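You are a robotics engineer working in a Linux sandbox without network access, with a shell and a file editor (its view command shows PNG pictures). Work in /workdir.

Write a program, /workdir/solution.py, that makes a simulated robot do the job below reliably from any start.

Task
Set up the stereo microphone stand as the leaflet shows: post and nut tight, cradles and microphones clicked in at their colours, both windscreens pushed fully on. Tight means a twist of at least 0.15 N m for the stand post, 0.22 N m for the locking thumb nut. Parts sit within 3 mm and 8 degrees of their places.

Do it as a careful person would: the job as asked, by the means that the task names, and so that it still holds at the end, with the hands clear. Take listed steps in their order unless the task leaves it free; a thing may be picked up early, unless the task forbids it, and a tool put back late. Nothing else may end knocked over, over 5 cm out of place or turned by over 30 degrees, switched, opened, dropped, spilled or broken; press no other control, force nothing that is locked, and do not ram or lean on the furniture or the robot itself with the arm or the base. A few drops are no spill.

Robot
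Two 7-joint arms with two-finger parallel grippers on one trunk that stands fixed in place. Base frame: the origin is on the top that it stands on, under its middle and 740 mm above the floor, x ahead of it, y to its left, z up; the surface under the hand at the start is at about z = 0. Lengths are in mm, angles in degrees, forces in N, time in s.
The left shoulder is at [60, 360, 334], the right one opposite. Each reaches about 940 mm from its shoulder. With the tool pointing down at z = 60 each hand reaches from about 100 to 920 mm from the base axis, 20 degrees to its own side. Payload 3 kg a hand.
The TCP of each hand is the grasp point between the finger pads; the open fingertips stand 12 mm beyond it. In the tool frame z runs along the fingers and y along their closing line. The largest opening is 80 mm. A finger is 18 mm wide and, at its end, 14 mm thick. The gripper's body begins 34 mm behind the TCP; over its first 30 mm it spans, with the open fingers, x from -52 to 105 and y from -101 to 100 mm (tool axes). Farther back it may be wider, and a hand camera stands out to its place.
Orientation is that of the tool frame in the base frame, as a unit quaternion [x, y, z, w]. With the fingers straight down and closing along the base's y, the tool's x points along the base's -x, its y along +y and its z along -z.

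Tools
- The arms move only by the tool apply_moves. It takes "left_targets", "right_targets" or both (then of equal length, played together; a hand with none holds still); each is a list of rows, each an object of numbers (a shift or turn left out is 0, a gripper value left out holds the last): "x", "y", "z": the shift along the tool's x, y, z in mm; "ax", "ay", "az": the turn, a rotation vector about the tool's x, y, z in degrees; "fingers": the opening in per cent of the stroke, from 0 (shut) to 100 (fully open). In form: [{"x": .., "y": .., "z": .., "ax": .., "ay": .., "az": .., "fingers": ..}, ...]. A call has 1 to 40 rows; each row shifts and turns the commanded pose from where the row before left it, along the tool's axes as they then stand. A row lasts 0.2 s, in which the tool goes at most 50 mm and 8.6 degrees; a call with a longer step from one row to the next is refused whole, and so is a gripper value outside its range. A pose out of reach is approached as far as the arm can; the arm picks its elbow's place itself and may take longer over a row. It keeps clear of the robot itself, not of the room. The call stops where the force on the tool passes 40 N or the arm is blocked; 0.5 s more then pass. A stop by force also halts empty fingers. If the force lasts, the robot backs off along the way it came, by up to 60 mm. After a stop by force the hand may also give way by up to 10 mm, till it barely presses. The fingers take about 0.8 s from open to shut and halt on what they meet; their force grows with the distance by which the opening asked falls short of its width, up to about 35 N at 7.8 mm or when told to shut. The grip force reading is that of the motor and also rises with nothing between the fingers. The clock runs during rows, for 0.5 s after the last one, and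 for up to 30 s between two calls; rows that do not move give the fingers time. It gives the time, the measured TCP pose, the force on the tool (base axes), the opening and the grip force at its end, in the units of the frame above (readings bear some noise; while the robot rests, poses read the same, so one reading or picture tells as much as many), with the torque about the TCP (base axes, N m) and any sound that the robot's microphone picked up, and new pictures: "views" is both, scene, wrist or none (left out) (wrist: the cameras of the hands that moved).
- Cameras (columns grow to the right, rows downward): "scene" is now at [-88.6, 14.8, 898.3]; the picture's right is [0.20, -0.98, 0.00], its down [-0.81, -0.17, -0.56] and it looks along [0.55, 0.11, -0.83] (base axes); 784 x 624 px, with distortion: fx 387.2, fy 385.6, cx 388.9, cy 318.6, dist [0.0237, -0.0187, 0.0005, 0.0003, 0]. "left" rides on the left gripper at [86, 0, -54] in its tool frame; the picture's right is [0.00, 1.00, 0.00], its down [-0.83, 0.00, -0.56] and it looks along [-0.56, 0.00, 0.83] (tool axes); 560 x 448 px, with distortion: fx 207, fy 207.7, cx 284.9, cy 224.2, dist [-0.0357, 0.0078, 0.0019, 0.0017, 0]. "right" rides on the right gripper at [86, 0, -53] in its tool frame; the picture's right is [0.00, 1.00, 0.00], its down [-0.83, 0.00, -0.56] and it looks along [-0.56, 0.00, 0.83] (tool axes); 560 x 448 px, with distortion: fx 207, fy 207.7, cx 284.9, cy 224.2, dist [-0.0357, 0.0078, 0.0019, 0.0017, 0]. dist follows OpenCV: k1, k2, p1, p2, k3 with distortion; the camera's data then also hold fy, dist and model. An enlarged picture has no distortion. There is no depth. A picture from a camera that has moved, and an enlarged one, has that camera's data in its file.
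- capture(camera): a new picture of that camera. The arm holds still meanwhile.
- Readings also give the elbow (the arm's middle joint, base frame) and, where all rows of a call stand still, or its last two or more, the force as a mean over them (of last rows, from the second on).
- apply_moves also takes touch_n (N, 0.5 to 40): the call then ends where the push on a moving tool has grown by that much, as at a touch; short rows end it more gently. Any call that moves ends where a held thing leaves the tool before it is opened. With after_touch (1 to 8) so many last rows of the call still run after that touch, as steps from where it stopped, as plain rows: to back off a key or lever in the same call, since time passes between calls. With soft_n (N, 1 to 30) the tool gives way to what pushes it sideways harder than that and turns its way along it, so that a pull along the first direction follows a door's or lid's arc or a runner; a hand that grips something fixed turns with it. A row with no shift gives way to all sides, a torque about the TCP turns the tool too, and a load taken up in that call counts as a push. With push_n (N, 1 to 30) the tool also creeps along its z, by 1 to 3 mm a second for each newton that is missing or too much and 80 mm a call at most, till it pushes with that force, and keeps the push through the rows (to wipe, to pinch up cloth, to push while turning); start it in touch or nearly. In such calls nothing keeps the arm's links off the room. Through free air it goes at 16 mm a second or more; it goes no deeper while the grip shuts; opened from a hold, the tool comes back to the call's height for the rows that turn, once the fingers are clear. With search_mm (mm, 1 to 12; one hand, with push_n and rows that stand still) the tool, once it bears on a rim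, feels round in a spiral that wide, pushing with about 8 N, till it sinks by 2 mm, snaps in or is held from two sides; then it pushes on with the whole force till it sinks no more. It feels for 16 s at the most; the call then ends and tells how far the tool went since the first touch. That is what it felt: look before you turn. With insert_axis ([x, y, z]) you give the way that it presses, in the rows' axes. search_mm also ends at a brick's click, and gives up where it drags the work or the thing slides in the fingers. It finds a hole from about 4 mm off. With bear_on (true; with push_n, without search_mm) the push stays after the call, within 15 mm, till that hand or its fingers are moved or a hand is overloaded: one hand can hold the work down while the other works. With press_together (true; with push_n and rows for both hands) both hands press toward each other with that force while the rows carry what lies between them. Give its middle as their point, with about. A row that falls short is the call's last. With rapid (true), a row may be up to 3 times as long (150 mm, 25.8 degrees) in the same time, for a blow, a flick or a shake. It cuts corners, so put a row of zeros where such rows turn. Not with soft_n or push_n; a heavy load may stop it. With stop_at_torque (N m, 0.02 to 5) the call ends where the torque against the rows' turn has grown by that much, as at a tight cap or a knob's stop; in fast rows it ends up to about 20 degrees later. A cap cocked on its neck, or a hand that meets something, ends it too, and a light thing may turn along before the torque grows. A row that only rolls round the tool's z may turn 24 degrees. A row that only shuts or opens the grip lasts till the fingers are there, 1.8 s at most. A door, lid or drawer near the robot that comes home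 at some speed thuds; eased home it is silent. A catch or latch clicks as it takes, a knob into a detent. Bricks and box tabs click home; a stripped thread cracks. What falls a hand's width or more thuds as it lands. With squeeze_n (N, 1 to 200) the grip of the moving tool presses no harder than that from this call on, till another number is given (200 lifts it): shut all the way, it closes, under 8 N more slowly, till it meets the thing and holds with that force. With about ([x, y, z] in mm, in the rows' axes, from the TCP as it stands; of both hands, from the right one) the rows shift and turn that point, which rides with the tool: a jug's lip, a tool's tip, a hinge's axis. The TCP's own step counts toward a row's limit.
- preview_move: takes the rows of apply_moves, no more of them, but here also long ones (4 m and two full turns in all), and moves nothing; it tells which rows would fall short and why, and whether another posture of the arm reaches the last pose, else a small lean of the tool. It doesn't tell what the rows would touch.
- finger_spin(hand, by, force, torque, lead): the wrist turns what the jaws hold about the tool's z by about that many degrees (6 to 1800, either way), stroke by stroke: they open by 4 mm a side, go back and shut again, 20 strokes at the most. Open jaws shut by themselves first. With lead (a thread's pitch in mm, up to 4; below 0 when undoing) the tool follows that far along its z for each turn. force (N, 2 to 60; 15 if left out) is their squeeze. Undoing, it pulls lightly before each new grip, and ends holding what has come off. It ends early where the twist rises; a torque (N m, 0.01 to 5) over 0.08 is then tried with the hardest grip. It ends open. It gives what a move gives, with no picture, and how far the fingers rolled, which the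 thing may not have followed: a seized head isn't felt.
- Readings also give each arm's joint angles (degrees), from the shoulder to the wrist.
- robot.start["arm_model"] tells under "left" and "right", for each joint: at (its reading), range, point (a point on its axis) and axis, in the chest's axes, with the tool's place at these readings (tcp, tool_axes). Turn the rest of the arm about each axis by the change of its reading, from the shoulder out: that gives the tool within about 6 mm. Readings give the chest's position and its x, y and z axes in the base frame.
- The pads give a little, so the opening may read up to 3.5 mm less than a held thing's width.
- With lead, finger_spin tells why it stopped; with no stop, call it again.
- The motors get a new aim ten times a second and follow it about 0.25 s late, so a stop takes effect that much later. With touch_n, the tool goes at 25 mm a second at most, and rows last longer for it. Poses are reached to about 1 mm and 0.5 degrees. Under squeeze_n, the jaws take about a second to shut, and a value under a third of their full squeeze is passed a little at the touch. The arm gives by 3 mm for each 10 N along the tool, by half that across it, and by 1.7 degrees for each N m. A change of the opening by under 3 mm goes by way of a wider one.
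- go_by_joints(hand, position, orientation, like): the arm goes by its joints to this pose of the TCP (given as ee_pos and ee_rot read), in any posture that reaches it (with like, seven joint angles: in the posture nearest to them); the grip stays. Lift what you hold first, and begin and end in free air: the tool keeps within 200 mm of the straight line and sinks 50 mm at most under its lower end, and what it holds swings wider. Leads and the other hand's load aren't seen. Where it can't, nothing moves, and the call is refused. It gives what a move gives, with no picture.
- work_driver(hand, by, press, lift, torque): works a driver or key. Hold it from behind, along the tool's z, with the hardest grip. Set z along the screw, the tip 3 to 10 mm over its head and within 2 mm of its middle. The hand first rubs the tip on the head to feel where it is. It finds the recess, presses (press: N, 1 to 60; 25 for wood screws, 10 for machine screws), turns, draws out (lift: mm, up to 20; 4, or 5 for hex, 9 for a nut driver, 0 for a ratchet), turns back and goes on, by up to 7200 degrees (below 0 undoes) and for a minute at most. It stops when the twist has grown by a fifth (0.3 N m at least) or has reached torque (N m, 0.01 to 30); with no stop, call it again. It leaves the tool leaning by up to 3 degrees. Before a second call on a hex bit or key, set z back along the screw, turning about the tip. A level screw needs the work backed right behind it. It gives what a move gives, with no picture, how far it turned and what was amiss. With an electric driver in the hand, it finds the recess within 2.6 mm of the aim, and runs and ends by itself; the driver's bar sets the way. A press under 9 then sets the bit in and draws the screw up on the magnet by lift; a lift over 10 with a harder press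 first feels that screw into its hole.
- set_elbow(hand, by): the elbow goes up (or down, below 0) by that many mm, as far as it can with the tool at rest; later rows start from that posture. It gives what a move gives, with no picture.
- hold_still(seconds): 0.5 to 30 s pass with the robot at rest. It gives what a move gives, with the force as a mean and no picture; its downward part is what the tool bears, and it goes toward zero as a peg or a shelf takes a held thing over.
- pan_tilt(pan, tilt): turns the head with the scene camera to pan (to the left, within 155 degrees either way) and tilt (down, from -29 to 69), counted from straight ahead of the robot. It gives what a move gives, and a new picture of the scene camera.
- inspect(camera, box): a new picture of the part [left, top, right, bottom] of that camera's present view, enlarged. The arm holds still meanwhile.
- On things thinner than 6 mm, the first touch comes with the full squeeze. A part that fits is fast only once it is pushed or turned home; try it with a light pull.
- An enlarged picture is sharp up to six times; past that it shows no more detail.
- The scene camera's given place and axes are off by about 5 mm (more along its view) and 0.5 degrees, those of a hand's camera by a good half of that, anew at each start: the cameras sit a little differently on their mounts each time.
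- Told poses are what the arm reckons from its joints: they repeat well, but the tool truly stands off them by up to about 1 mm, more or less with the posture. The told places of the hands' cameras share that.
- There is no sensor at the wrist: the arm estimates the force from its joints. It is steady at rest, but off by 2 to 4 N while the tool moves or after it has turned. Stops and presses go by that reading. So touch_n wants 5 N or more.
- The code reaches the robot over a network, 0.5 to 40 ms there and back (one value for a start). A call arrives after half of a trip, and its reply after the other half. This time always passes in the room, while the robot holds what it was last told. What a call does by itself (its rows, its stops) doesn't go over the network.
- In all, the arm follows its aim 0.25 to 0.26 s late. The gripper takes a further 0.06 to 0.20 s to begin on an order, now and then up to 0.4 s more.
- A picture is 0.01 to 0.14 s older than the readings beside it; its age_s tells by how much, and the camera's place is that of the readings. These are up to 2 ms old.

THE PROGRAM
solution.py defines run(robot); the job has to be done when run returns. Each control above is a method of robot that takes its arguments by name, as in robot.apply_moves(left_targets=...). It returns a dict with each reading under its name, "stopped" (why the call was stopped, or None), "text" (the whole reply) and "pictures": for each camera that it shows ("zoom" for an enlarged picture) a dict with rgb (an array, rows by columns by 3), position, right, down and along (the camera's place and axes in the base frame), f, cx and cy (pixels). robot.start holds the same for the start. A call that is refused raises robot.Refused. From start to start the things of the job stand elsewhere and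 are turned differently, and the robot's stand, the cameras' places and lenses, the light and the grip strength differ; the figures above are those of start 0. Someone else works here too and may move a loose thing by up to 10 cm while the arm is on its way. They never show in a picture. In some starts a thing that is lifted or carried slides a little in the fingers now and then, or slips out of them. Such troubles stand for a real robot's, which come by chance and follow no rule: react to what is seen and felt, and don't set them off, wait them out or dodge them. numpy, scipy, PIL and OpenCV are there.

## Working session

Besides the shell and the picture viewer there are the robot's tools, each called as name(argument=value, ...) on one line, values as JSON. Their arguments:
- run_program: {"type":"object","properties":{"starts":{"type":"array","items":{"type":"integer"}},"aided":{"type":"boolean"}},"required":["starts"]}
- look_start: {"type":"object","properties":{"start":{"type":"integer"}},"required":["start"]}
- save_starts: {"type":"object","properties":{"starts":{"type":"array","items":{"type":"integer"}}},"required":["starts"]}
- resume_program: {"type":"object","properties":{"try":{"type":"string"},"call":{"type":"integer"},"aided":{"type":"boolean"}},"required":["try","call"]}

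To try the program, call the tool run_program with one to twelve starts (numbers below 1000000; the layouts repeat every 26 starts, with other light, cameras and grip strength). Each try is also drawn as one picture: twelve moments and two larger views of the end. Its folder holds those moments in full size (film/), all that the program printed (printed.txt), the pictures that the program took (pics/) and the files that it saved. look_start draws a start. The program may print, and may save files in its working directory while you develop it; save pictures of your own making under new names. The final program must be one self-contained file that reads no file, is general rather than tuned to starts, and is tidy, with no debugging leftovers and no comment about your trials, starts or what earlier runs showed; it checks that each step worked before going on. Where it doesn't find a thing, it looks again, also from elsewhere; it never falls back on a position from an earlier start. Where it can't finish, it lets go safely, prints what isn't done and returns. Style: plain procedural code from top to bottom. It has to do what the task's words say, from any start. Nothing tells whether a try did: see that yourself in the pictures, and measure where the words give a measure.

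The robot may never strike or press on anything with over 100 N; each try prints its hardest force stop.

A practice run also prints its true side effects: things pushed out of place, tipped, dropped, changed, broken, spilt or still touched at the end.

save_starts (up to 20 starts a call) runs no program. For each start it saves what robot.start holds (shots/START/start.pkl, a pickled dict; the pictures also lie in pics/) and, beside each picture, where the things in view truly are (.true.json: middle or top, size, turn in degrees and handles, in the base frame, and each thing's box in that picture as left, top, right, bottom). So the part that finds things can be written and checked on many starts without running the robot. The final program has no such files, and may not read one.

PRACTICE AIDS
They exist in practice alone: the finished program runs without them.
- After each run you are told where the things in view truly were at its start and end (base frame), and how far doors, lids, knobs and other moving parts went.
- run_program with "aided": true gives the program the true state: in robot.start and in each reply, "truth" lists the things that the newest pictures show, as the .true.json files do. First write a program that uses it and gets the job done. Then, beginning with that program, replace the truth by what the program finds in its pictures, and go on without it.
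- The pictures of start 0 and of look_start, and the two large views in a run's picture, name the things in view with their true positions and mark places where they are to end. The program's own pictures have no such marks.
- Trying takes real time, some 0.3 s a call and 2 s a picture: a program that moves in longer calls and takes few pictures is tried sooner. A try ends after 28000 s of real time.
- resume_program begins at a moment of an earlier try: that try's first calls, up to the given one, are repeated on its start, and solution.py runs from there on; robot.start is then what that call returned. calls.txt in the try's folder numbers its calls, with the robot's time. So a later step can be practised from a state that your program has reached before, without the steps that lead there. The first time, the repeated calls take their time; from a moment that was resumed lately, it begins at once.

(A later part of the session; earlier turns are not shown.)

run_program(starts=[73,74,75,76,77,78,79,80,81,82,83,84], aided=true)

```text
start 73: the program ran to its end; ended at 1568 s after 645 calls; force stops 0; side effects: sp mic white on the floor; picture: runs/030_start73/film.png
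truly, at the start (base frame, mm): microphone stand foot middle [593.0, 67.0, 30.0], turned 84.0 degrees; damping ring middle [604.0, 343.0, 14.0], turned 68.0 degrees; stereo bar middle [398.0, 300.0, 31.0], turned 90.0 degrees; foam windscreen middle [414.0, -217.0, 32.0], turned 90.0 degrees; foam windscreen middle [414.0, -157.0, 32.0], turned 90.0 degrees; stand post middle [393.0, -90.0, 71.0], turned 90.0 degrees; locking thumb nut middle [620.0, 257.0, 17.0], turned 9.0 degrees; microphone cradle middle [507.0, 321.0, 28.0], turned 109.0 degrees; white banded microphone middle [606.0, -143.0, 24.0], turned 33.0 degrees; microphone cradle middle [507.0, 260.0, 28.0], turned -22.0 degrees; red banded microphone middle [564.0, -297.0, 21.0], turned 179.0 degrees; microphone caddy middle [483.0, -150.0, 19.0], turned 90.0 degrees; bar rest middle [398.0, 300.0, 15.0], turned 90.0 degrees; microphone project board middle [503.0, 70.0, 5.0], turned 90.0 degrees; green patch plug middle [371.0, -371.0, 7.0], turned 71.0 degrees
truly, at the end (base frame, mm): microphone stand foot middle [592.0, 66.0, 30.0], turned 84.0 degrees; damping ring middle [592.0, 66.0, 134.0], turned 37.0 degrees; stereo bar middle [592.0, 66.0, 148.0], turned -19.0 degrees; foam windscreen middle [414.0, -217.0, 32.0], turned 90.0 degrees; foam windscreen middle [414.0, -157.0, 32.0], turned 90.0 degrees; stand post middle [592.0, 66.0, 96.0], turned 91.0 degrees; locking thumb nut middle [592.0, 66.0, 154.0], turned -27.0 degrees; microphone cradle middle [521.0, 90.0, 166.0], turned -19.0 degrees; white banded microphone middle [1039.0, -150.0, -724.0], turned 76.0 degrees; microphone cradle middle [663.0, 42.0, 166.0], turned -19.0 degrees; red banded microphone middle [662.0, 40.0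, 180.0], turned -19.0 degrees; green patch plug middle [371.0, -419.0, 7.0], turned -71.0 degrees; green patch plug middle [371.0, -371.0, 7.0], turned 71.0 degrees; bar rest middle [398.0, 300.0, 15.0], turned 90.0 degrees; green synthesiser lead middle [262.0, -395.0, 3.0]; microphone caddy middle [483.0, -150.0, 19.0], turned 90.0 degrees
The post is on.
Setback: (dropped the ring).
The ring is on.
The bar is on.
Setback: (dropped the nut).
The nut is on.
Setback: (dropped the red cradle).
The white cradle is on.
The red cradle is on.
Setback: the right hand has met something.
Setback: (dropped the white microphone).
The red microphone is on.
Setback: the white microphone is not to be seen.
Setback: the white microphone is not to be seen.
Setback: the white microphone is not to be seen.
Setback: the white microphone is not to be seen.
Setback: the white microphone is not to be seen.
Setback: the white microphone is not to be seen.
Not done: white microphone, first windscreen, second windscreen.
calls 645 clock 1568.3 real 4359 cpu 976

start 74: the program ran to its end; ended at 673 s after 235 calls; force stops 0; side effects: none; picture: runs/030_start74/film.png
truly, at the start (base frame, mm): microphone stand foot middle [529.0, 92.0, 30.0], turned 167.0 degrees; damping ring middle [661.0, 95.0, 14.0], turned 165.0 degrees; stereo bar middle [398.0, 300.0, 31.0], turned 90.0 degrees; foam windscreen middle [414.0, -217.0, 32.0], turned 90.0 degrees; foam windscreen middle [414.0, -157.0, 32.0], turned 90.0 degrees; stand post middle [393.0, -90.0, 71.0], turned 90.0 degrees; locking thumb nut middle [649.0, 262.0, 17.0], turned 28.0 degrees; microphone cradle middle [471.0, 310.0, 28.0], turned 178.0 degrees; white banded microphone middle [540.0,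 -154.0, 31.0], turned 90.0 degrees; microphone cradle middle [519.0, 279.0, 28.0], turned 152.0 degrees; red banded microphone middle [570.0, -298.0, 19.0], turned -100.0 degrees; microphone caddy middle [483.0, -150.0, 19.0], turned 90.0 degrees; microphone project board middle [503.0, 70.0, 5.0], turned 90.0 degrees; bar rest middle [398.0, 300.0, 15.0], turned 90.0 degrees; green patch plug middle [371.0, -371.0, 7.0], turned 71.0 degrees; green patch plug middle [371.0, -419.0, 7.0], turned -71.0 degrees
truly, at the end (base frame, mm): microphone stand foot middle [529.0, 92.0, 30.0], turned 167.0 degrees; damping ring middle [661.0, 95.0, 14.0], turned 165.0 degrees; stereo bar middle [398.0, 300.0, 31.0], turned 90.0 degrees; foam windscreen middle [414.0, -217.0, 32.0], turned 90.0 degrees; foam windscreen middle [414.0, -157.0, 32.0], turned 90.0 degrees; stand post middle [327.0, -35.0, 11.0], turned 180.0 degrees; locking thumb nut middle [649.0, 262.0, 17.0], turned 28.0 degrees; microphone cradle middle [471.0, 310.0, 28.0], turned 178.0 degrees; white banded microphone middle [540.0, -154.0, 31.0], turned 90.0 degrees; microphone cradle middle [519.0, 279.0, 28.0], turned 152.0 degrees; red banded microphone middle [570.0, -298.0, 19.0], turned -100.0 degrees; green patch plug middle [371.0, -419.0, 7.0], turned -71.0 degrees; green patch plug middle [371.0, -371.0, 7.0], turned 71.0 degrees; bar rest middle [398.0, 300.0, 15.0], turned 90.0 degrees; green synthesiser lead middle [262.0, -395.0, 3.0]; microphone caddy middle [483.0, -150.0, 19.0], turned 90.0 degrees
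Setback: (dropped the post).
Setback: the post is not where it was.
Setback: the post is not to be seen.
Setback: the post is not where it was.
Setback: the post is not to be seen.
Setback: the post is not to be seen.
Setback: the post is not to be seen.
Not done: post, ring, bar, nut, red cradle, white cradle, red microphone, white microphone, first windscreen, second windscreen.
calls 235 clock 672.9 real 3010 cpu 806

start 75: the program ran to its end; ended at 436 s after 191 calls; force stops 0; side effects: none; picture: runs/030_start75/film.png
truly, at the start (base frame, mm): microphone stand foot middle [613.0, 91.0, 30.0], turned 72.0 degrees; damping ring middle [637.0, 383.0, 14.0], turned -45.0 degrees; stereo bar middle [448.0, 300.0, 31.0], turned 90.0 degrees; foam windscreen middle [464.0, -217.0, 32.0], turned 90.0 degrees; foam windscreen middle [464.0, -157.0, 32.0], turned 90.0 degrees; stand post middle [443.0, -90.0, 71.0], turned 90.0 degrees; locking thumb nut middle [700.0, 252.0, 17.0], turned -24.0 degrees; microphone cradle middle [538.0, 345.0, 28.0], turned 90.0 degrees; white banded microphone middle [594.0, -108.0, 24.0], turned -113.0 degrees; microphone cradle middle [566.0, 280.0, 28.0], turned -97.0 degrees; red banded microphone middle [578.0, -291.0, 19.0], turned 72.0 degrees; bar rest middle [448.0, 300.0, 15.0], turned 90.0 degrees; microphone caddy middle [533.0, -150.0, 19.0], turned 90.0 degrees; microphone project board middle [553.0, 70.0, 5.0], turned 90.0 degrees; microphone stand leaflet middle [272.0, 17.0, 133.0], turned 92.0 degrees; green patch plug middle [421.0, -371.0, 7.0], turned 71.0 degrees
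truly, at the end (base frame, mm): microphone stand foot middle [612.0, 90.0, 30.0], turned 72.0 degrees; damping ring middle [612.0, 89.0, 134.0], turned -73.0 degrees; stereo bar middle [423.0, 315.0, 31.0], turned 74.0 degrees; foam windscreen middle [464.0, -217.0, 32.0], turned 90.0 degrees; foam windscreen middle [464.0, -157.0, 32.0], turned 90.0 degrees; stand post middle [612.0, 90.0, 96.0], turned 109.0 degrees; locking thumb nut middle [700.0, 252.0, 17.0], turned -24.0 degrees; microphone cradle middle [538.0, 345.0, 28.0], turned 90.0 degrees; white banded microphone middle [594.0, -108.0, 24.0], turned -113.0 degrees; microphone cradle middle [566.0, 280.0, 28.0], turned -97.0 degrees; red banded microphone middle [578.0, -291.0, 19.0], turned 72.0 degrees; green patch plug middle [421.0, -419.0, 7.0], turned -71.0 degrees; green patch plug middle [421.0, -371.0, 7.0], turned 71.0 degrees; bar rest middle [444.0, 301.0, 15.0], turned 86.0 degrees; green synthesiser lead middle [312.0, -395.0, 3.0]; microphone caddy middle [533.0, -150.0, 19.0], turned 90.0 degrees
The post is on.
The ring is on.
Setback: (dropped the bar).
Setback: the left hand has no room to take the bar.
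Setback: the left hand has no room to take the bar.
Setback: the left hand has no room to take the bar.
Setback: the left hand has no room to take the bar.
Setback: the left hand has no room to take the bar.
Setback: the left hand has no room to take the bar.
Not done: bar, nut, red cradle, white cradle, red microphone, white microphone, first windscreen, second windscreen.
calls 191 clock 436.2 real 1881 cpu 276

start 76: the program ran to its end; ended at 399 s after 215 calls; force stops 0; side effects: none; picture: runs/030_start76/film.png
truly, at the start (base frame, mm): microphone stand foot middle [522.0, -4.0, 30.0], turned 69.0 degrees; damping ring middle [657.0, -68.0, 14.0], turned 142.0 degrees; stereo bar middle [402.0, 215.0, 31.0], turned 90.0 degrees; foam windscreen middle [419.0, -301.0, 32.0], turned 90.0 degrees; foam windscreen middle [419.0, -241.0, 32.0], turned 90.0 degrees; stand post middle [398.0, -175.0, 71.0], turned 90.0 degrees; locking thumb nut middle [610.0, 278.0, 17.0], turned 145.0 degrees; microphone cradle middle [487.0, 316.0, 28.0], turned 56.0 degrees; white banded microphone middle [545.0, -238.0, 31.0], turned 90.0 degrees; microphone cradle middle [490.0, 162.0, 28.0], turned 65.0 degrees; red banded microphone middle [545.0, -298.0, 31.0], turned 90.0 degrees; microphone caddy middle [488.0, -235.0, 19.0], turned 90.0 degrees; microphone project board middle [507.0, -15.0, 5.0], turned 90.0 degrees; bar rest middle [402.0, 215.0, 15.0], turned 90.0 degrees; green patch plug middle [371.0, -471.0, 7.0], turned 71.0 degrees; green patch plug middle [371.0, -519.0, 7.0], turned -71.0 degrees
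truly, at the end (base frame, mm): microphone stand foot middle [521.0, -4.0, 30.0], turned 69.0 degrees; damping ring middle [521.0, -5.0, 134.0], turned 154.0 degrees; stereo bar middle [385.0, 222.0, 31.0], turned 90.0 degrees; foam windscreen middle [419.0, -302.0, 32.0], turned 90.0 degrees; foam windscreen middle [418.0, -242.0, 32.0], turned 90.0 degrees; stand post middle [521.0, -4.0, 96.0], turned 104.0 degrees; locking thumb nut middle [610.0, 278.0, 17.0], turned 145.0 degrees; microphone cradle middle [487.0, 316.0, 28.0], turned 56.0 degrees; white banded microphone middle [544.0, -238.0, 31.0], turned 90.0 degrees; microphone cradle middle [490.0, 162.0, 28.0], turned 65.0 degrees; red banded microphone middle [545.0, -298.0, 31.0], turned 90.0 degrees; green patch plug middle [371.0, -471.0, 7.0], turned 71.0 degrees; green patch plug middle [371.0, -519.0, 7.0], turned -71.0 degrees; microphone caddy middle [487.0, -235.0, 19.0], turned 90.0 degrees; green synthesiser lead middle [262.0, -495.0, 3.0]; bar rest middle [399.0, 216.0, 15.0], turned 93.0 degrees
The post is on.
Setback: (dropped the ring).
The ring is on.
Setback: (dropped the bar).
Setback: the left hand has no room to take the bar.
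Setback: the left hand has no room to take the bar.
Setback: the left hand has no room to take the bar.
Setback: the left hand has no room to take the bar.
Setback: the left hand has no room to take the bar.
Setback: the left hand has no room to take the bar.
Not done: bar, nut, red cradle, white cradle, red microphone, white microphone, first windscreen, second windscreen.
calls 215 clock 399.1 real 1531 cpu 155

start 77: the program ran to its end; ended at 1487 s after 949 calls; force stops 0; side effects: none; picture: runs/030_start77/film.png
truly, at the start (base frame, mm): microphone stand foot middle [646.0, -20.0, 30.0], turned -22.0 degrees; damping ring middle [491.0, -98.0, 14.0], turned -66.0 degrees; stereo bar middle [456.0, 212.0, 31.0], turned 90.0 degrees; foam windscreen middle [469.0, -305.0, 32.0], turned 90.0 degrees; foam windscreen middle [469.0, -245.0, 32.0], turned 90.0 degrees; stand post middle [449.0, -178.0, 71.0], turned 90.0 degrees; locking thumb nut middle [592.0, 189.0, 17.0], turned 163.0 degrees; microphone cradle middle [547.0, 257.0, 28.0], turned 90.0 degrees; white banded microphone middle [584.0, -208.0, 24.0], turned -94.0 degrees; microphone cradle middle [565.0, 117.0, 28.0], turned -164.0 degrees; red banded microphone middle [639.0, -279.0, 24.0], turned -85.0 degrees; microphone caddy middle [538.0, -238.0, 19.0], turned 90.0 degrees; bar rest middle [456.0, 212.0, 15.0], turned 90.0 degrees; microphone project board middle [560.0, -19.0, 5.0], turned 90.0 degrees; green patch plug middle [421.0, -471.0, 7.0], turned 71.0 degrees; microphone stand leaflet middle [268.0, -78.0, 133.0], turned 93.0 degrees
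truly, at the end (base frame, mm): microphone stand foot middle [647.0, -21.0, 30.0], turned -22.0 degrees; damping ring middle [647.0, -21.0, 134.0], turned -98.0 degrees; stereo bar middle [648.0, -21.0, 148.0], turned -3.0 degrees; foam windscreen middle [721.0, -80.0, 179.0], turned -2.0 degrees; foam windscreen middle [569.0, -73.0, 179.0], turned -4.0 degrees; stand post middle [647.0, -21.0, 96.0], turned 87.0 degrees; locking thumb nut middle [647.0, -21.0, 154.0], turned 173.0 degrees; microphone cradle middle [573.0, -17.0, 166.0], turned -3.0 degrees; white banded microphone middle [573.0, -19.0, 180.0], turned -4.0 degrees; microphone cradle middle [722.0, -24.0, 166.0], turned -2.0 degrees; red banded microphone middle [722.0, -26.0, 180.0], turned -2.0 degrees; green patch plug middle [421.0, -471.0, 7.0], turned 71.0 degrees; green patch plug middle [421.0, -519.0, 7.0], turned -71.0 degrees; green synthesiser lead middle [312.0, -495.0, 3.0]; microphone caddy middle [538.0, -239.0, 19.0], turned 90.0 degrees; bar rest middle [457.0, 212.0, 15.0], turned 90.0 degrees
The post is on.
Setback: (dropped the ring).
The ring is on.
Setback: (dropped the bar).
The bar is on.
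The nut is on.
Setback: (dropped the red cradle).
Setback: (dropped the white cradle).
Setback: the red cradle cannot be taken the right way round.
The white cradle is on.
The red cradle is on.
The red microphone is on.
The white microphone is on.
The first windscreen is on.
Setback: (dropped the second windscreen).
The second windscreen is on.
The stand is set up.
calls 949 clock 1487.4 real 3879 cpu 268

start 78: the program ran to its end; ended at 592 s after 199 calls; force stops 0; side effects: none; picture: runs/030_start78/film.png
truly, at the start (base frame, mm): microphone stand foot middle [527.0, 70.0, 30.0], turned -155.0 degrees; damping ring middle [387.0, -8.0, 14.0], turned -93.0 degrees; stereo bar middle [398.0, 300.0, 31.0], turned 90.0 degrees; foam windscreen middle [414.0, -217.0, 32.0], turned 90.0 degrees; foam windscreen middle [414.0, -157.0, 32.0], turned 90.0 degrees; stand post middle [393.0, -90.0, 71.0], turned 90.0 degrees; locking thumb nut middle [588.0, 387.0, 17.0], turned 102.0 degrees; microphone cradle middle [486.0, 442.0, 28.0], turned -60.0 degrees; white banded microphone middle [527.0, -137.0, 24.0], turned -145.0 degrees; microphone cradle middle [490.0, 374.0, 28.0], turned -38.0 degrees; red banded microphone middle [540.0, -214.0, 31.0], turned 90.0 degrees; microphone caddy middle [483.0, -150.0, 19.0], turned 90.0 degrees; bar rest middle [398.0, 300.0, 15.0], turned 90.0 degrees; microphone project board middle [503.0, 70.0, 5.0], turned 90.0 degrees; green patch plug middle [371.0, -371.0, 7.0], turned 71.0 degrees; green patch plug middle [371.0, -419.0, 7.0], turned -71.0 degrees
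truly, at the end (base frame, mm): microphone stand foot middle [527.0, 70.0, 30.0], turned -155.0 degrees; damping ring middle [387.0, -8.0, 14.0], turned -93.0 degrees; stereo bar middle [398.0, 300.0, 31.0], turned 90.0 degrees; foam windscreen middle [414.0, -217.0, 32.0], turned 90.0 degrees; foam windscreen middle [412.0, -155.0, 32.0], turned 88.0 degrees; stand post middle [481.0, -106.0, 26.0], turned 23.0 degrees; locking thumb nut middle [588.0, 387.0, 17.0], turned 102.0 degrees; microphone cradle middle [486.0, 442.0, 28.0], turned -60.0 degrees; white banded microphone middle [532.0, -135.0, 24.0], turned -147.0 degrees; microphone cradle middle [490.0, 374.0, 28.0], turned -38.0 degrees; red banded microphone middle [540.0, -214.0, 31.0], turned 90.0 degrees; green patch plug middle [371.0, -419.0, 7.0], turned -71.0 degrees; green patch plug middle [371.0, -371.0, 7.0], turned 71.0 degrees; bar rest middle [398.0, 300.0, 15.0], turned 90.0 degrees; green synthesiser lead middle [262.0, -395.0, 3.0]; microphone caddy middle [483.0, -150.0, 19.0], turned 90.0 degrees
Setback: (dropped the post).
Setback: the post is not where it was.
Setback: the post is not where it was.
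Setback: the post is not where it was.
Setback: the right hand has no room to take the post.
Setback: the right hand has no room to take the post.
Setback: the right hand has no room to take the post.
Not done: post, ring, bar, nut, red cradle, white cradle, red microphone, white microphone, first windscreen, second windscreen.
calls 199 clock 591.8 real 2750 cpu 654

start 79: the program ran to its end; ended at 1464 s after 630 calls; force stops 1, the hardest at 40 N; side effects: sp mic white on the floor; picture: runs/030_start79/film.png
truly, at the start (base frame, mm): microphone stand foot middle [484.0, 40.0, 30.0], turned 11.0 degrees; damping ring middle [577.0, 193.0, 14.0], turned -135.0 degrees; stereo bar middle [460.0, 286.0, 31.0], turned 90.0 degrees; foam windscreen middle [476.0, -231.0, 32.0], turned 90.0 degrees; foam windscreen middle [476.0, -171.0, 32.0], turned 90.0 degrees; stand post middle [455.0, -104.0, 71.0], turned 90.0 degrees; locking thumb nut middle [711.0, 201.0, 17.0], turned 5.0 degrees; microphone cradle middle [552.0, 262.0, 28.0], turned -67.0 degrees; white banded microphone middle [665.0, -152.0, 24.0], turned -19.0 degrees; microphone cradle middle [640.0, 245.0, 28.0], turned 125.0 degrees; red banded microphone middle [664.0, -295.0, 22.0], turned 9.0 degrees; microphone caddy middle [545.0, -164.0, 19.0], turned 90.0 degrees; green patch plug middle [421.0, -371.0, 7.0], turned 71.0 degrees; green patch plug middle [421.0, -419.0, 7.0], turned -71.0 degrees; bar rest middle [460.0, 286.0, 15.0], turned 90.0 degrees; microphone project board middle [565.0, 56.0, 5.0], turned 90.0 degrees
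truly, at the end (base frame, mm): microphone stand foot middle [481.0, 38.0, 30.0], turned 12.0 degrees; damping ring middle [481.0, 38.0, 134.0], turned -70.0 degrees; stereo bar middle [482.0, 38.0, 148.0], turned -25.0 degrees; foam windscreen middle [476.0, -231.0, 32.0], turned 90.0 degrees; foam windscreen middle [476.0, -171.0, 32.0], turned 90.0 degrees; stand post middle [481.0, 38.0, 96.0], turned 97.0 degrees; locking thumb nut middle [481.0, 38.0, 154.0], turned -2.0 degrees; microphone cradle middle [414.0, 69.0, 166.0], turned 155.0 degrees; white banded microphone middle [1200.0, 48.0, -724.0], turned 120.0 degrees; microphone cradle middle [550.0, 6.0, 166.0], turned -26.0 degrees; red banded microphone middle [549.0, 4.0, 180.0], turned -26.0 degrees; green patch plug middle [421.0, -419.0, 7.0], turned -71.0 degrees; green patch plug middle [421.0, -371.0, 7.0], turned 71.0 degrees; bar rest middle [460.0, 286.0, 15.0], turned 90.0 degrees; green synthesiser lead middle [312.0, -395.0, 3.0]; microphone caddy middle [545.0, -164.0, 19.0], turned 90.0 degrees
Setback: (dropped the post).
The post is on.
The ring is on.
Setback: (dropped the bar).
The bar is on.
Setback: (dropped the nut).
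Setback: the nut has moved.
The nut is on.
The red cradle is on.
Setback: (dropped the white cradle).
Setback: the left arm was stopped in row 1 (left hand): the force on the tool passed its limit at 40 N (the readings are from after the stop); the commanded pose is now the measured one.
The white cradle is on.
The red microphone is on.
Setback: (dropped the white microphone).
Setback: the white microphone is not to be seen.
Setback: the white microphone is not to be seen.
Setback: the white microphone is not to be seen.
Setback: the white microphone is not to be seen.
Setback: the white microphone is not to be seen.
Setback: the white microphone is not to be seen.
Not done: white microphone, first windscreen, second windscreen.
calls 630 clock 1463.7 real 3961 cpu 766

start 80: the program ran to its end; ended at 1612 s after 518 calls; force stops 0; side effects: none; picture: runs/030_start80/film.png
truly, at the start (base frame, mm): microphone stand foot middle [444.0, 69.0, 30.0], turned 68.0 degrees; damping ring middle [481.0, 438.0, 14.0], turned 92.0 degrees; stereo bar middle [398.0, 300.0, 31.0], turned 90.0 degrees; foam windscreen middle [414.0, -217.0, 32.0], turned 90.0 degrees; foam windscreen middle [414.0, -157.0, 32.0], turned 90.0 degrees; stand post middle [393.0, -90.0, 71.0], turned 90.0 degrees; locking thumb nut middle [578.0, 226.0, 17.0], turned -87.0 degrees; microphone cradle middle [499.0, 347.0, 28.0], turned -142.0 degrees; white banded microphone middle [540.0, -154.0, 31.0], turned 90.0 degrees; microphone cradle middle [488.0, 275.0, 28.0], turned 90.0 degrees; red banded microphone middle [536.0, -294.0, 19.0], turned 78.0 degrees; microphone project board middle [503.0, 70.0, 5.0], turned 90.0 degrees; bar rest middle [398.0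, 300.0, 15.0], turned 90.0 degrees; microphone caddy middle [483.0, -150.0, 19.0], turned 90.0 degrees; microphone stand leaflet middle [221.0, 121.0, 133.0], turned 90.0 degrees; green patch plug middle [371.0, -371.0, 7.0], turned 71.0 degrees
truly, at the end (base frame, mm): microphone stand foot middle [443.0, 69.0, 30.0], turned 67.0 degrees; damping ring middle [444.0, 68.0, 134.0], turned -4.0 degrees; stereo bar middle [443.0, 68.0, 148.0], turned -136.0 degrees; foam windscreen middle [414.0, -217.0, 32.0], turned 90.0 degrees; foam windscreen middle [414.0, -157.0, 32.0], turned 90.0 degrees; stand post middle [443.0, 69.0, 96.0], turned 125.0 degrees; locking thumb nut middle [443.0, 69.0, 154.0], turned 50.0 degrees; microphone cradle middle [499.0, 347.0, 28.0], turned -142.0 degrees; white banded microphone middle [540.0, -154.0, 31.0], turned 90.0 degrees; microphone cradle middle [488.0, 275.0, 28.0], turned 90.0 degrees; red banded microphone middle [535.0, -297.0, 19.0], turned 78.0 degrees; green patch plug middle [371.0, -419.0, 7.0], turned -71.0 degrees; green patch plug middle [371.0, -371.0, 7.0], turned 71.0 degrees; bar rest middle [398.0, 300.0, 15.0], turned 90.0 degrees; green synthesiser lead middle [262.0, -395.0, 3.0]; microphone caddy middle [483.0, -150.0, 19.0], turned 90.0 degrees
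Setback: (dropped the post).
Setback: the post cannot be taken the right way round.
The post is on.
Setback: the ring has moved.
The ring is on.
The bar is on.
Setback: (dropped the nut).
Setback: the nut does not get tight.
Setback: the nut does not get tight.
Setback: the nut does not get tight.
Setback: the nut does not get tight.
Setback: the left hand has met something.
Setback: the left hand has met something.
Not done: nut, red cradle, white cradle, red microphone, white microphone, first windscreen, second windscreen.
calls 518 clock 1611.7 real 4350 cpu 269

start 81: the program ran to its end; ended at 964 s after 469 calls; force stops 1, the hardest at 40 N; side effects: none; picture: runs/030_start81/film.png
truly, at the start (base frame, mm): microphone stand foot middle [441.0, 13.0, 30.0], turned 118.0 degrees; damping ring middle [500.0, 170.0, 14.0], turned 50.0 degrees; stereo bar middle [402.0, 246.0, 31.0], turned 90.0 degrees; foam windscreen middle [421.0, -271.0, 32.0], turned 91.0 degrees; foam windscreen middle [421.0, -211.0, 32.0], turned 91.0 degrees; stand post middle [399.0, -144.0, 71.0], turned 90.0 degrees; locking thumb nut middle [618.0, 226.0, 17.0], turned 67.0 degrees; microphone cradle middle [473.0, 267.0, 28.0], turned 24.0 degrees; white banded microphone middle [547.0, -207.0, 31.0], turned 90.0 degrees; microphone cradle middle [492.0, 221.0, 28.0], turned 90.0 degrees; red banded microphone middle [619.0, -335.0, 19.0], turned 161.0 degrees; bar rest middle [402.0, 246.0, 15.0], turned 90.0 degrees; microphone project board middle [509.0, 16.0, 5.0], turned 90.0 degrees; microphone caddy middle [490.0, -204.0, 19.0], turned 90.0 degrees; green patch plug middle [371.0, -421.0, 7.0], turned 71.0 degrees; green patch plug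 middle [371.0, -469.0, 7.0], turned -71.0 degrees
truly, at the end (base frame, mm): microphone stand foot middle [440.0, 13.0, 30.0], turned 118.0 degrees; damping ring middle [440.0, 13.0, 134.0], turned 50.0 degrees; stereo bar middle [440.0, 13.0, 148.0], turned -26.0 degrees; foam windscreen middle [420.0, -271.0, 32.0], turned 91.0 degrees; foam windscreen middle [420.0, -211.0, 32.0], turned 91.0 degrees; stand post middle [440.0, 13.0, 96.0], turned 109.0 degrees; locking thumb nut middle [440.0, 13.0, 154.0], turned 20.0 degrees; microphone cradle middle [373.0, 46.0, 166.0], turned 154.0 degrees; white banded microphone middle [546.0, -207.0, 31.0], turned 91.0 degrees; microphone cradle middle [455.0, 180.0, 23.0], turned 29.0 degrees; red banded microphone middle [619.0, -335.0, 19.0], turned 161.0 degrees; green patch plug middle [371.0, -421.0, 7.0], turned 71.0 degrees; green patch plug middle [371.0, -469.0, 7.0], turned -71.0 degrees; bar rest middle [404.0, 246.0, 15.0], turned 91.0 degrees; green synthesiser lead middle [262.0, -445.0, 3.0]; microphone caddy middle [489.0, -204.0, 19.0], turned 91.0 degrees
The post is on.
Setback: (dropped the ring).
Setback: the left arm was stopped in row 1 (left hand): the force on the tool passed its limit at 40 N (the readings are from after the stop); the commanded pose is now the measured one.
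The ring is on.
Setback: (dropped the bar).
The bar is on.
The nut is on.
Setback: (dropped the red cradle).
Setback: (dropped the white cradle).
Setback: the red cradle is not where it was.
The white cradle is on.
Setback: the red cradle is not where it was.
Setback: the red cradle slipped out of the fingers.
Setback: the left hand has no room to take the red cradle.
Setback: the left hand has no room to take the red cradle.
Setback: the left hand has no room to take the red cradle.
Not done: red cradle, red microphone, white microphone, first windscreen, second windscreen.
calls 469 clock 963.7 real 2976 cpu 343

start 82: the program ran to its end; ended at 1963 s after 386 calls; force stops 0; side effects: none; picture: runs/030_start82/film.png
truly, at the start (base frame, mm): microphone stand foot middle [502.0, 67.0, 30.0], turned -110.0 degrees; damping ring middle [603.0, 333.0, 14.0], turned -61.0 degrees; stereo bar middle [400.0, 282.0, 31.0], turned 90.0 degrees; foam windscreen middle [415.0, -235.0, 32.0], turned 90.0 degrees; foam windscreen middle [415.0, -175.0, 32.0], turned 90.0 degrees; stand post middle [394.0, -108.0, 71.0], turned 90.0 degrees; locking thumb nut middle [575.0, 274.0, 17.0], turned -45.0 degrees; microphone cradle middle [467.0, 321.0, 28.0], turned 179.0 degrees; white banded microphone middle [530.0, -163.0, 24.0], turned 39.0 degrees; microphone cradle middle [467.0, 253.0, 28.0], turned 164.0 degrees; red banded microphone middle [565.0, -340.0, 19.0], turned -27.0 degrees; microphone caddy middle [484.0, -168.0, 19.0], turned 90.0 degrees; bar rest middle [400.0, 282.0, 15.0], turned 90.0 degrees; microphone project board middle [504.0, 52.0, 5.0], turned 90.0 degrees; green patch plug middle [371.0, -371.0, 7.0], turned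 71.0 degrees; green patch plug middle [371.0, -419.0, 7.0], turned -71.0 degrees
truly, at the end (base frame, mm): microphone stand foot middle [500.0, 66.0, 30.0], turned -110.0 degrees; damping ring middle [501.0, 65.0, 134.0], turned -58.0 degrees; stereo bar middle [501.0, 65.0, 148.0], turned -79.0 degrees; foam windscreen middle [415.0, -236.0, 32.0], turned 90.0 degrees; foam windscreen middle [415.0, -176.0, 32.0], turned 90.0 degrees; stand post middle [500.0, 66.0, 96.0], turned 117.0 degrees; locking thumb nut middle [500.0, 66.0, 154.0], turned 65.0 degrees; microphone cradle middle [467.0, 321.0, 28.0], turned 179.0 degrees; white banded microphone middle [530.0, -163.0, 24.0], turned 39.0 degrees; microphone cradle middle [467.0, 253.0, 28.0], turned 164.0 degrees; red banded microphone middle [565.0, -340.0, 19.0], turned -27.0 degrees; green patch plug middle [371.0, -419.0, 7.0], turned -71.0 degrees; green patch plug middle [371.0, -371.0, 7.0], turned 71.0 degrees; bar rest middle [400.0, 282.0, 15.0], turned 90.0 degrees; green synthesiser lead middle [262.0, -395.0, 3.0]; microphone caddy middle [484.0, -169.0, 19.0], turned 90.0 degrees
The post is on.
The ring is on.
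Setback: (dropped the bar).
The bar is on.
Setback: (dropped the nut).
Setback: the nut does not get tight.
Setback: the nut does not get tight.
Setback: the nut does not get tight.
Setback: the nut does not get tight.
Setback: the nut does not get tight.
Setback: the nut does not get tight.
Not done: nut, red cradle, white cradle, red microphone, white microphone, first windscreen, second windscreen.
calls 386 clock 1962.8 real 5553 cpu 663

start 83: the program ran to its end; ended at 534 s after 187 calls; force stops 0; side effects: none; picture: runs/030_start83/film.png
truly, at the start (base frame, mm): microphone stand foot middle [455.0, 4.0, 30.0], turned -97.0 degrees; damping ring middle [465.0, 301.0, 14.0], turned -75.0 degrees; stereo bar middle [398.0, 200.0, 31.0], turned 90.0 degrees; foam windscreen middle [414.0, -317.0, 32.0], turned 90.0 degrees; foam windscreen middle [414.0, -257.0, 32.0], turned 90.0 degrees; stand post middle [393.0, -190.0, 71.0], turned 90.0 degrees; locking thumb nut middle [542.0, 212.0, 17.0], turned -149.0 degrees; microphone cradle middle [519.0, 325.0, 28.0], turned 15.0 degrees; white banded microphone middle [540.0, -254.0, 31.0], turned 90.0 degrees; microphone cradle middle [478.0, 164.0, 28.0], turned -10.0 degrees; red banded microphone middle [547.0, -358.0, 23.0], turned -4.0 degrees; microphone caddy middle [483.0, -250.0, 19.0], turned 90.0 degrees; microphone project board middle [503.0, -30.0, 5.0], turned 90.0 degrees; bar rest middle [398.0, 200.0, 15.0], turned 90.0 degrees; green patch plug middle [371.0, -471.0, 7.0], turned 71.0 degrees; green patch plug middle [371.0, -519.0, 7.0], turned -71.0 degrees
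truly, at the end (base frame, mm): microphone stand foot middle [455.0, 4.0, 30.0], turned -97.0 degrees; damping ring middle [465.0, 301.0, 14.0], turned -75.0 degrees; stereo bar middle [398.0, 200.0, 31.0], turned 90.0 degrees; foam windscreen middle [414.0, -317.0, 32.0], turned 90.0 degrees; foam windscreen middle [414.0, -257.0, 32.0], turned 90.0 degrees; stand post middle [603.0, 111.0, 20.0], turned 65.0 degrees; locking thumb nut middle [542.0, 212.0, 17.0], turned -149.0 degrees; microphone cradle middle [519.0, 325.0, 28.0], turned 15.0 degrees; white banded microphone middle [540.0, -254.0, 31.0], turned 90.0 degrees; microphone cradle middle [478.0, 164.0, 28.0], turned -10.0 degrees; red banded microphone middle [549.0, -359.0, 23.0], turned -4.0 degrees; green patch plug middle [371.0, -471.0, 7.0], turned 71.0 degrees; green patch plug middle [371.0, -519.0, 7.0], turned -71.0 degrees; microphone caddy middle [483.0, -250.0, 19.0], turned 90.0 degrees; green synthesiser lead middle [262.0, -495.0, 3.0]; bar rest middle [398.0, 200.0, 15.0], turned 90.0 degrees
Setback: (dropped the post).
Setback: the post is not where it was.
Setback: the right hand has no room to take the post.
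Setback: the right hand has no room to take the post.
Setback: the post is not where it was.
Setback: the post is not where it was.
Setback: the post is not where it was.
Not done: post, ring, bar, nut, red cradle, white cradle, red microphone, white microphone, first windscreen, second windscreen.
calls 187 clock 534.2 real 2669 cpu 643

start 84: the program ran to its end; ended at 1121 s after 618 calls; force stops 1, the hardest at 40 N; side effects: none; picture: runs/030_start84/film.png
truly, at the start (base frame, mm): microphone stand foot middle [468.0, -30.0, 30.0], turned 90.0 degrees; damping ring middle [556.0, 267.0, 14.0], turned -27.0 degrees; stereo bar middle [398.0, 200.0, 31.0], turned 90.0 degrees; foam windscreen middle [414.0, -317.0, 32.0], turned 90.0 degrees; foam windscreen middle [414.0, -257.0, 32.0], turned 90.0 degrees; stand post middle [393.0, -190.0, 71.0], turned 90.0 degrees; locking thumb nut middle [511.0, 101.0, 17.0], turned -31.0 degrees; microphone cradle middle [469.0, 258.0, 28.0], turned 110.0 degrees; white banded microphone middle [599.0, -236.0, 24.0], turned -103.0 degrees; microphone cradle middle [452.0, 92.0, 28.0], turned 43.0 degrees; red banded microphone middle [566.0, -372.0, 19.0], turned 93.0 degrees; microphone caddy middle [483.0, -250.0, 19.0], turned 90.0 degrees; bar rest middle [398.0, 200.0, 15.0], turned 90.0 degrees; microphone project board middle [503.0, -30.0, 5.0], turned 90.0 degrees; green patch plug middle [371.0, -471.0, 7.0], turned 71.0 degrees; green patch plug middle [371.0, -519.0, 7.0], turned -71.0 degrees
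truly, at the end (base frame, mm): microphone stand foot middle [466.0, -29.0, 30.0], turned 90.0 degrees; damping ring middle [466.0, -28.0, 134.0], turned -40.0 degrees; stereo bar middle [466.0, -28.0, 148.0], turned 20.0 degrees; foam windscreen middle [414.0, -317.0, 32.0], turned 90.0 degrees; foam windscreen middle [414.0, -257.0, 32.0], turned 90.0 degrees; stand post middle [466.0, -29.0, 96.0], turned -125.0 degrees; locking thumb nut middle [466.0, -29.0, 154.0], turned -91.0 degrees; microphone cradle middle [396.0, -54.0, 166.0], turned 20.0 degrees; white banded microphone middle [599.0, -236.0, 24.0], turned -103.0 degrees; microphone cradle middle [378.0, 33.0, 23.0], turned 49.0 degrees; red banded microphone middle [566.0, -372.0, 19.0], turned 93.0 degrees; green patch plug middle [371.0, -471.0, 7.0], turned 71.0 degrees; green patch plug middle [371.0, -519.0, 7.0], turned -71.0 degrees; microphone caddy middle [483.0, -250.0, 19.0], turned 90.0 degrees; green synthesiser lead middle [262.0, -495.0, 3.0]; bar rest middle [398.0, 200.0, 15.0], turned 90.0 degrees
Setback: (dropped the post).
Setback: the post has moved.
Setback: the post cannot be taken the right way round.
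The post is on.
Setback: the left arm was stopped in row 1 (left hand): the force on the tool passed its limit at 40 N (the readings are from after the stop); the commanded pose is now the measured one.
The ring is on.
The bar is on.
The nut is on.
Setback: (dropped the red cradle).
Setback: (dropped the white cradle).
Setback: the left hand has no room to take the red cradle.
The white cradle is on.
Setback: the left hand has no room to take the red cradle.
Setback: the left hand has no room to take the red cradle.
Setback: the left hand has no room to take the red cradle.
Setback: the left hand has no room to take the red cradle.
Setback: the left hand has no room to take the red cradle.
Not done: red cradle, red microphone, white microphone, first windscreen, second windscreen.
calls 618 clock 1121.2 real 3328 cpu 489
```

```bash
cd /workdir; ls; wc -l src/*.py; cat mk.sh; cat dev/opt.json; ls runs | tail -30
```

```text
bak
dev
ed.py
m0.png
m1.png
mk.sh
mont.py
pics
runs
shots
solution.py
src
start0
tab.py
   29 src/00_head.py
   77 src/10_geometry.py
  120 src/20_shapes.py
  200 src/25_parts.py
  120 src/30_fitting.py
  141 src/40_finding.py
  126 src/50_arms.py
   46 src/55_cameras.py
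  183 src/60_planning.py
  204 src/65_survey.py
  274 src/70_handling.py
  331 src/80_steps.py
 1851 total
#!/bin/bash
cd /workdir
if [ "$1" = final ]; then cat src/*.py > solution.py; else cat src/*.py dev/hooks.py $1 > solution.py; fi
python3 -c "import solution" && wc -l solution.py
{"dump":1,"limit":6000,"drop":{"post":0.5,"ring":0.3,"bar":0.4,"nut":0.7,"cradle":0.7,"microphone":0.5,"windscreen":0.7},"resume":""}
028_start55
028_start56
028_start57
028_start58
028_start59
028_start60
029_start61
029_start62
029_start63
029_start64
029_start65
029_start66
029_start67
029_start68
029_start69
029_start70
029_start71
029_start72
030_start73
030_start74
030_start75
030_start76
030_start77
030_start78
030_start79
030_start80
030_start81
030_start82
030_start83
030_start84
```

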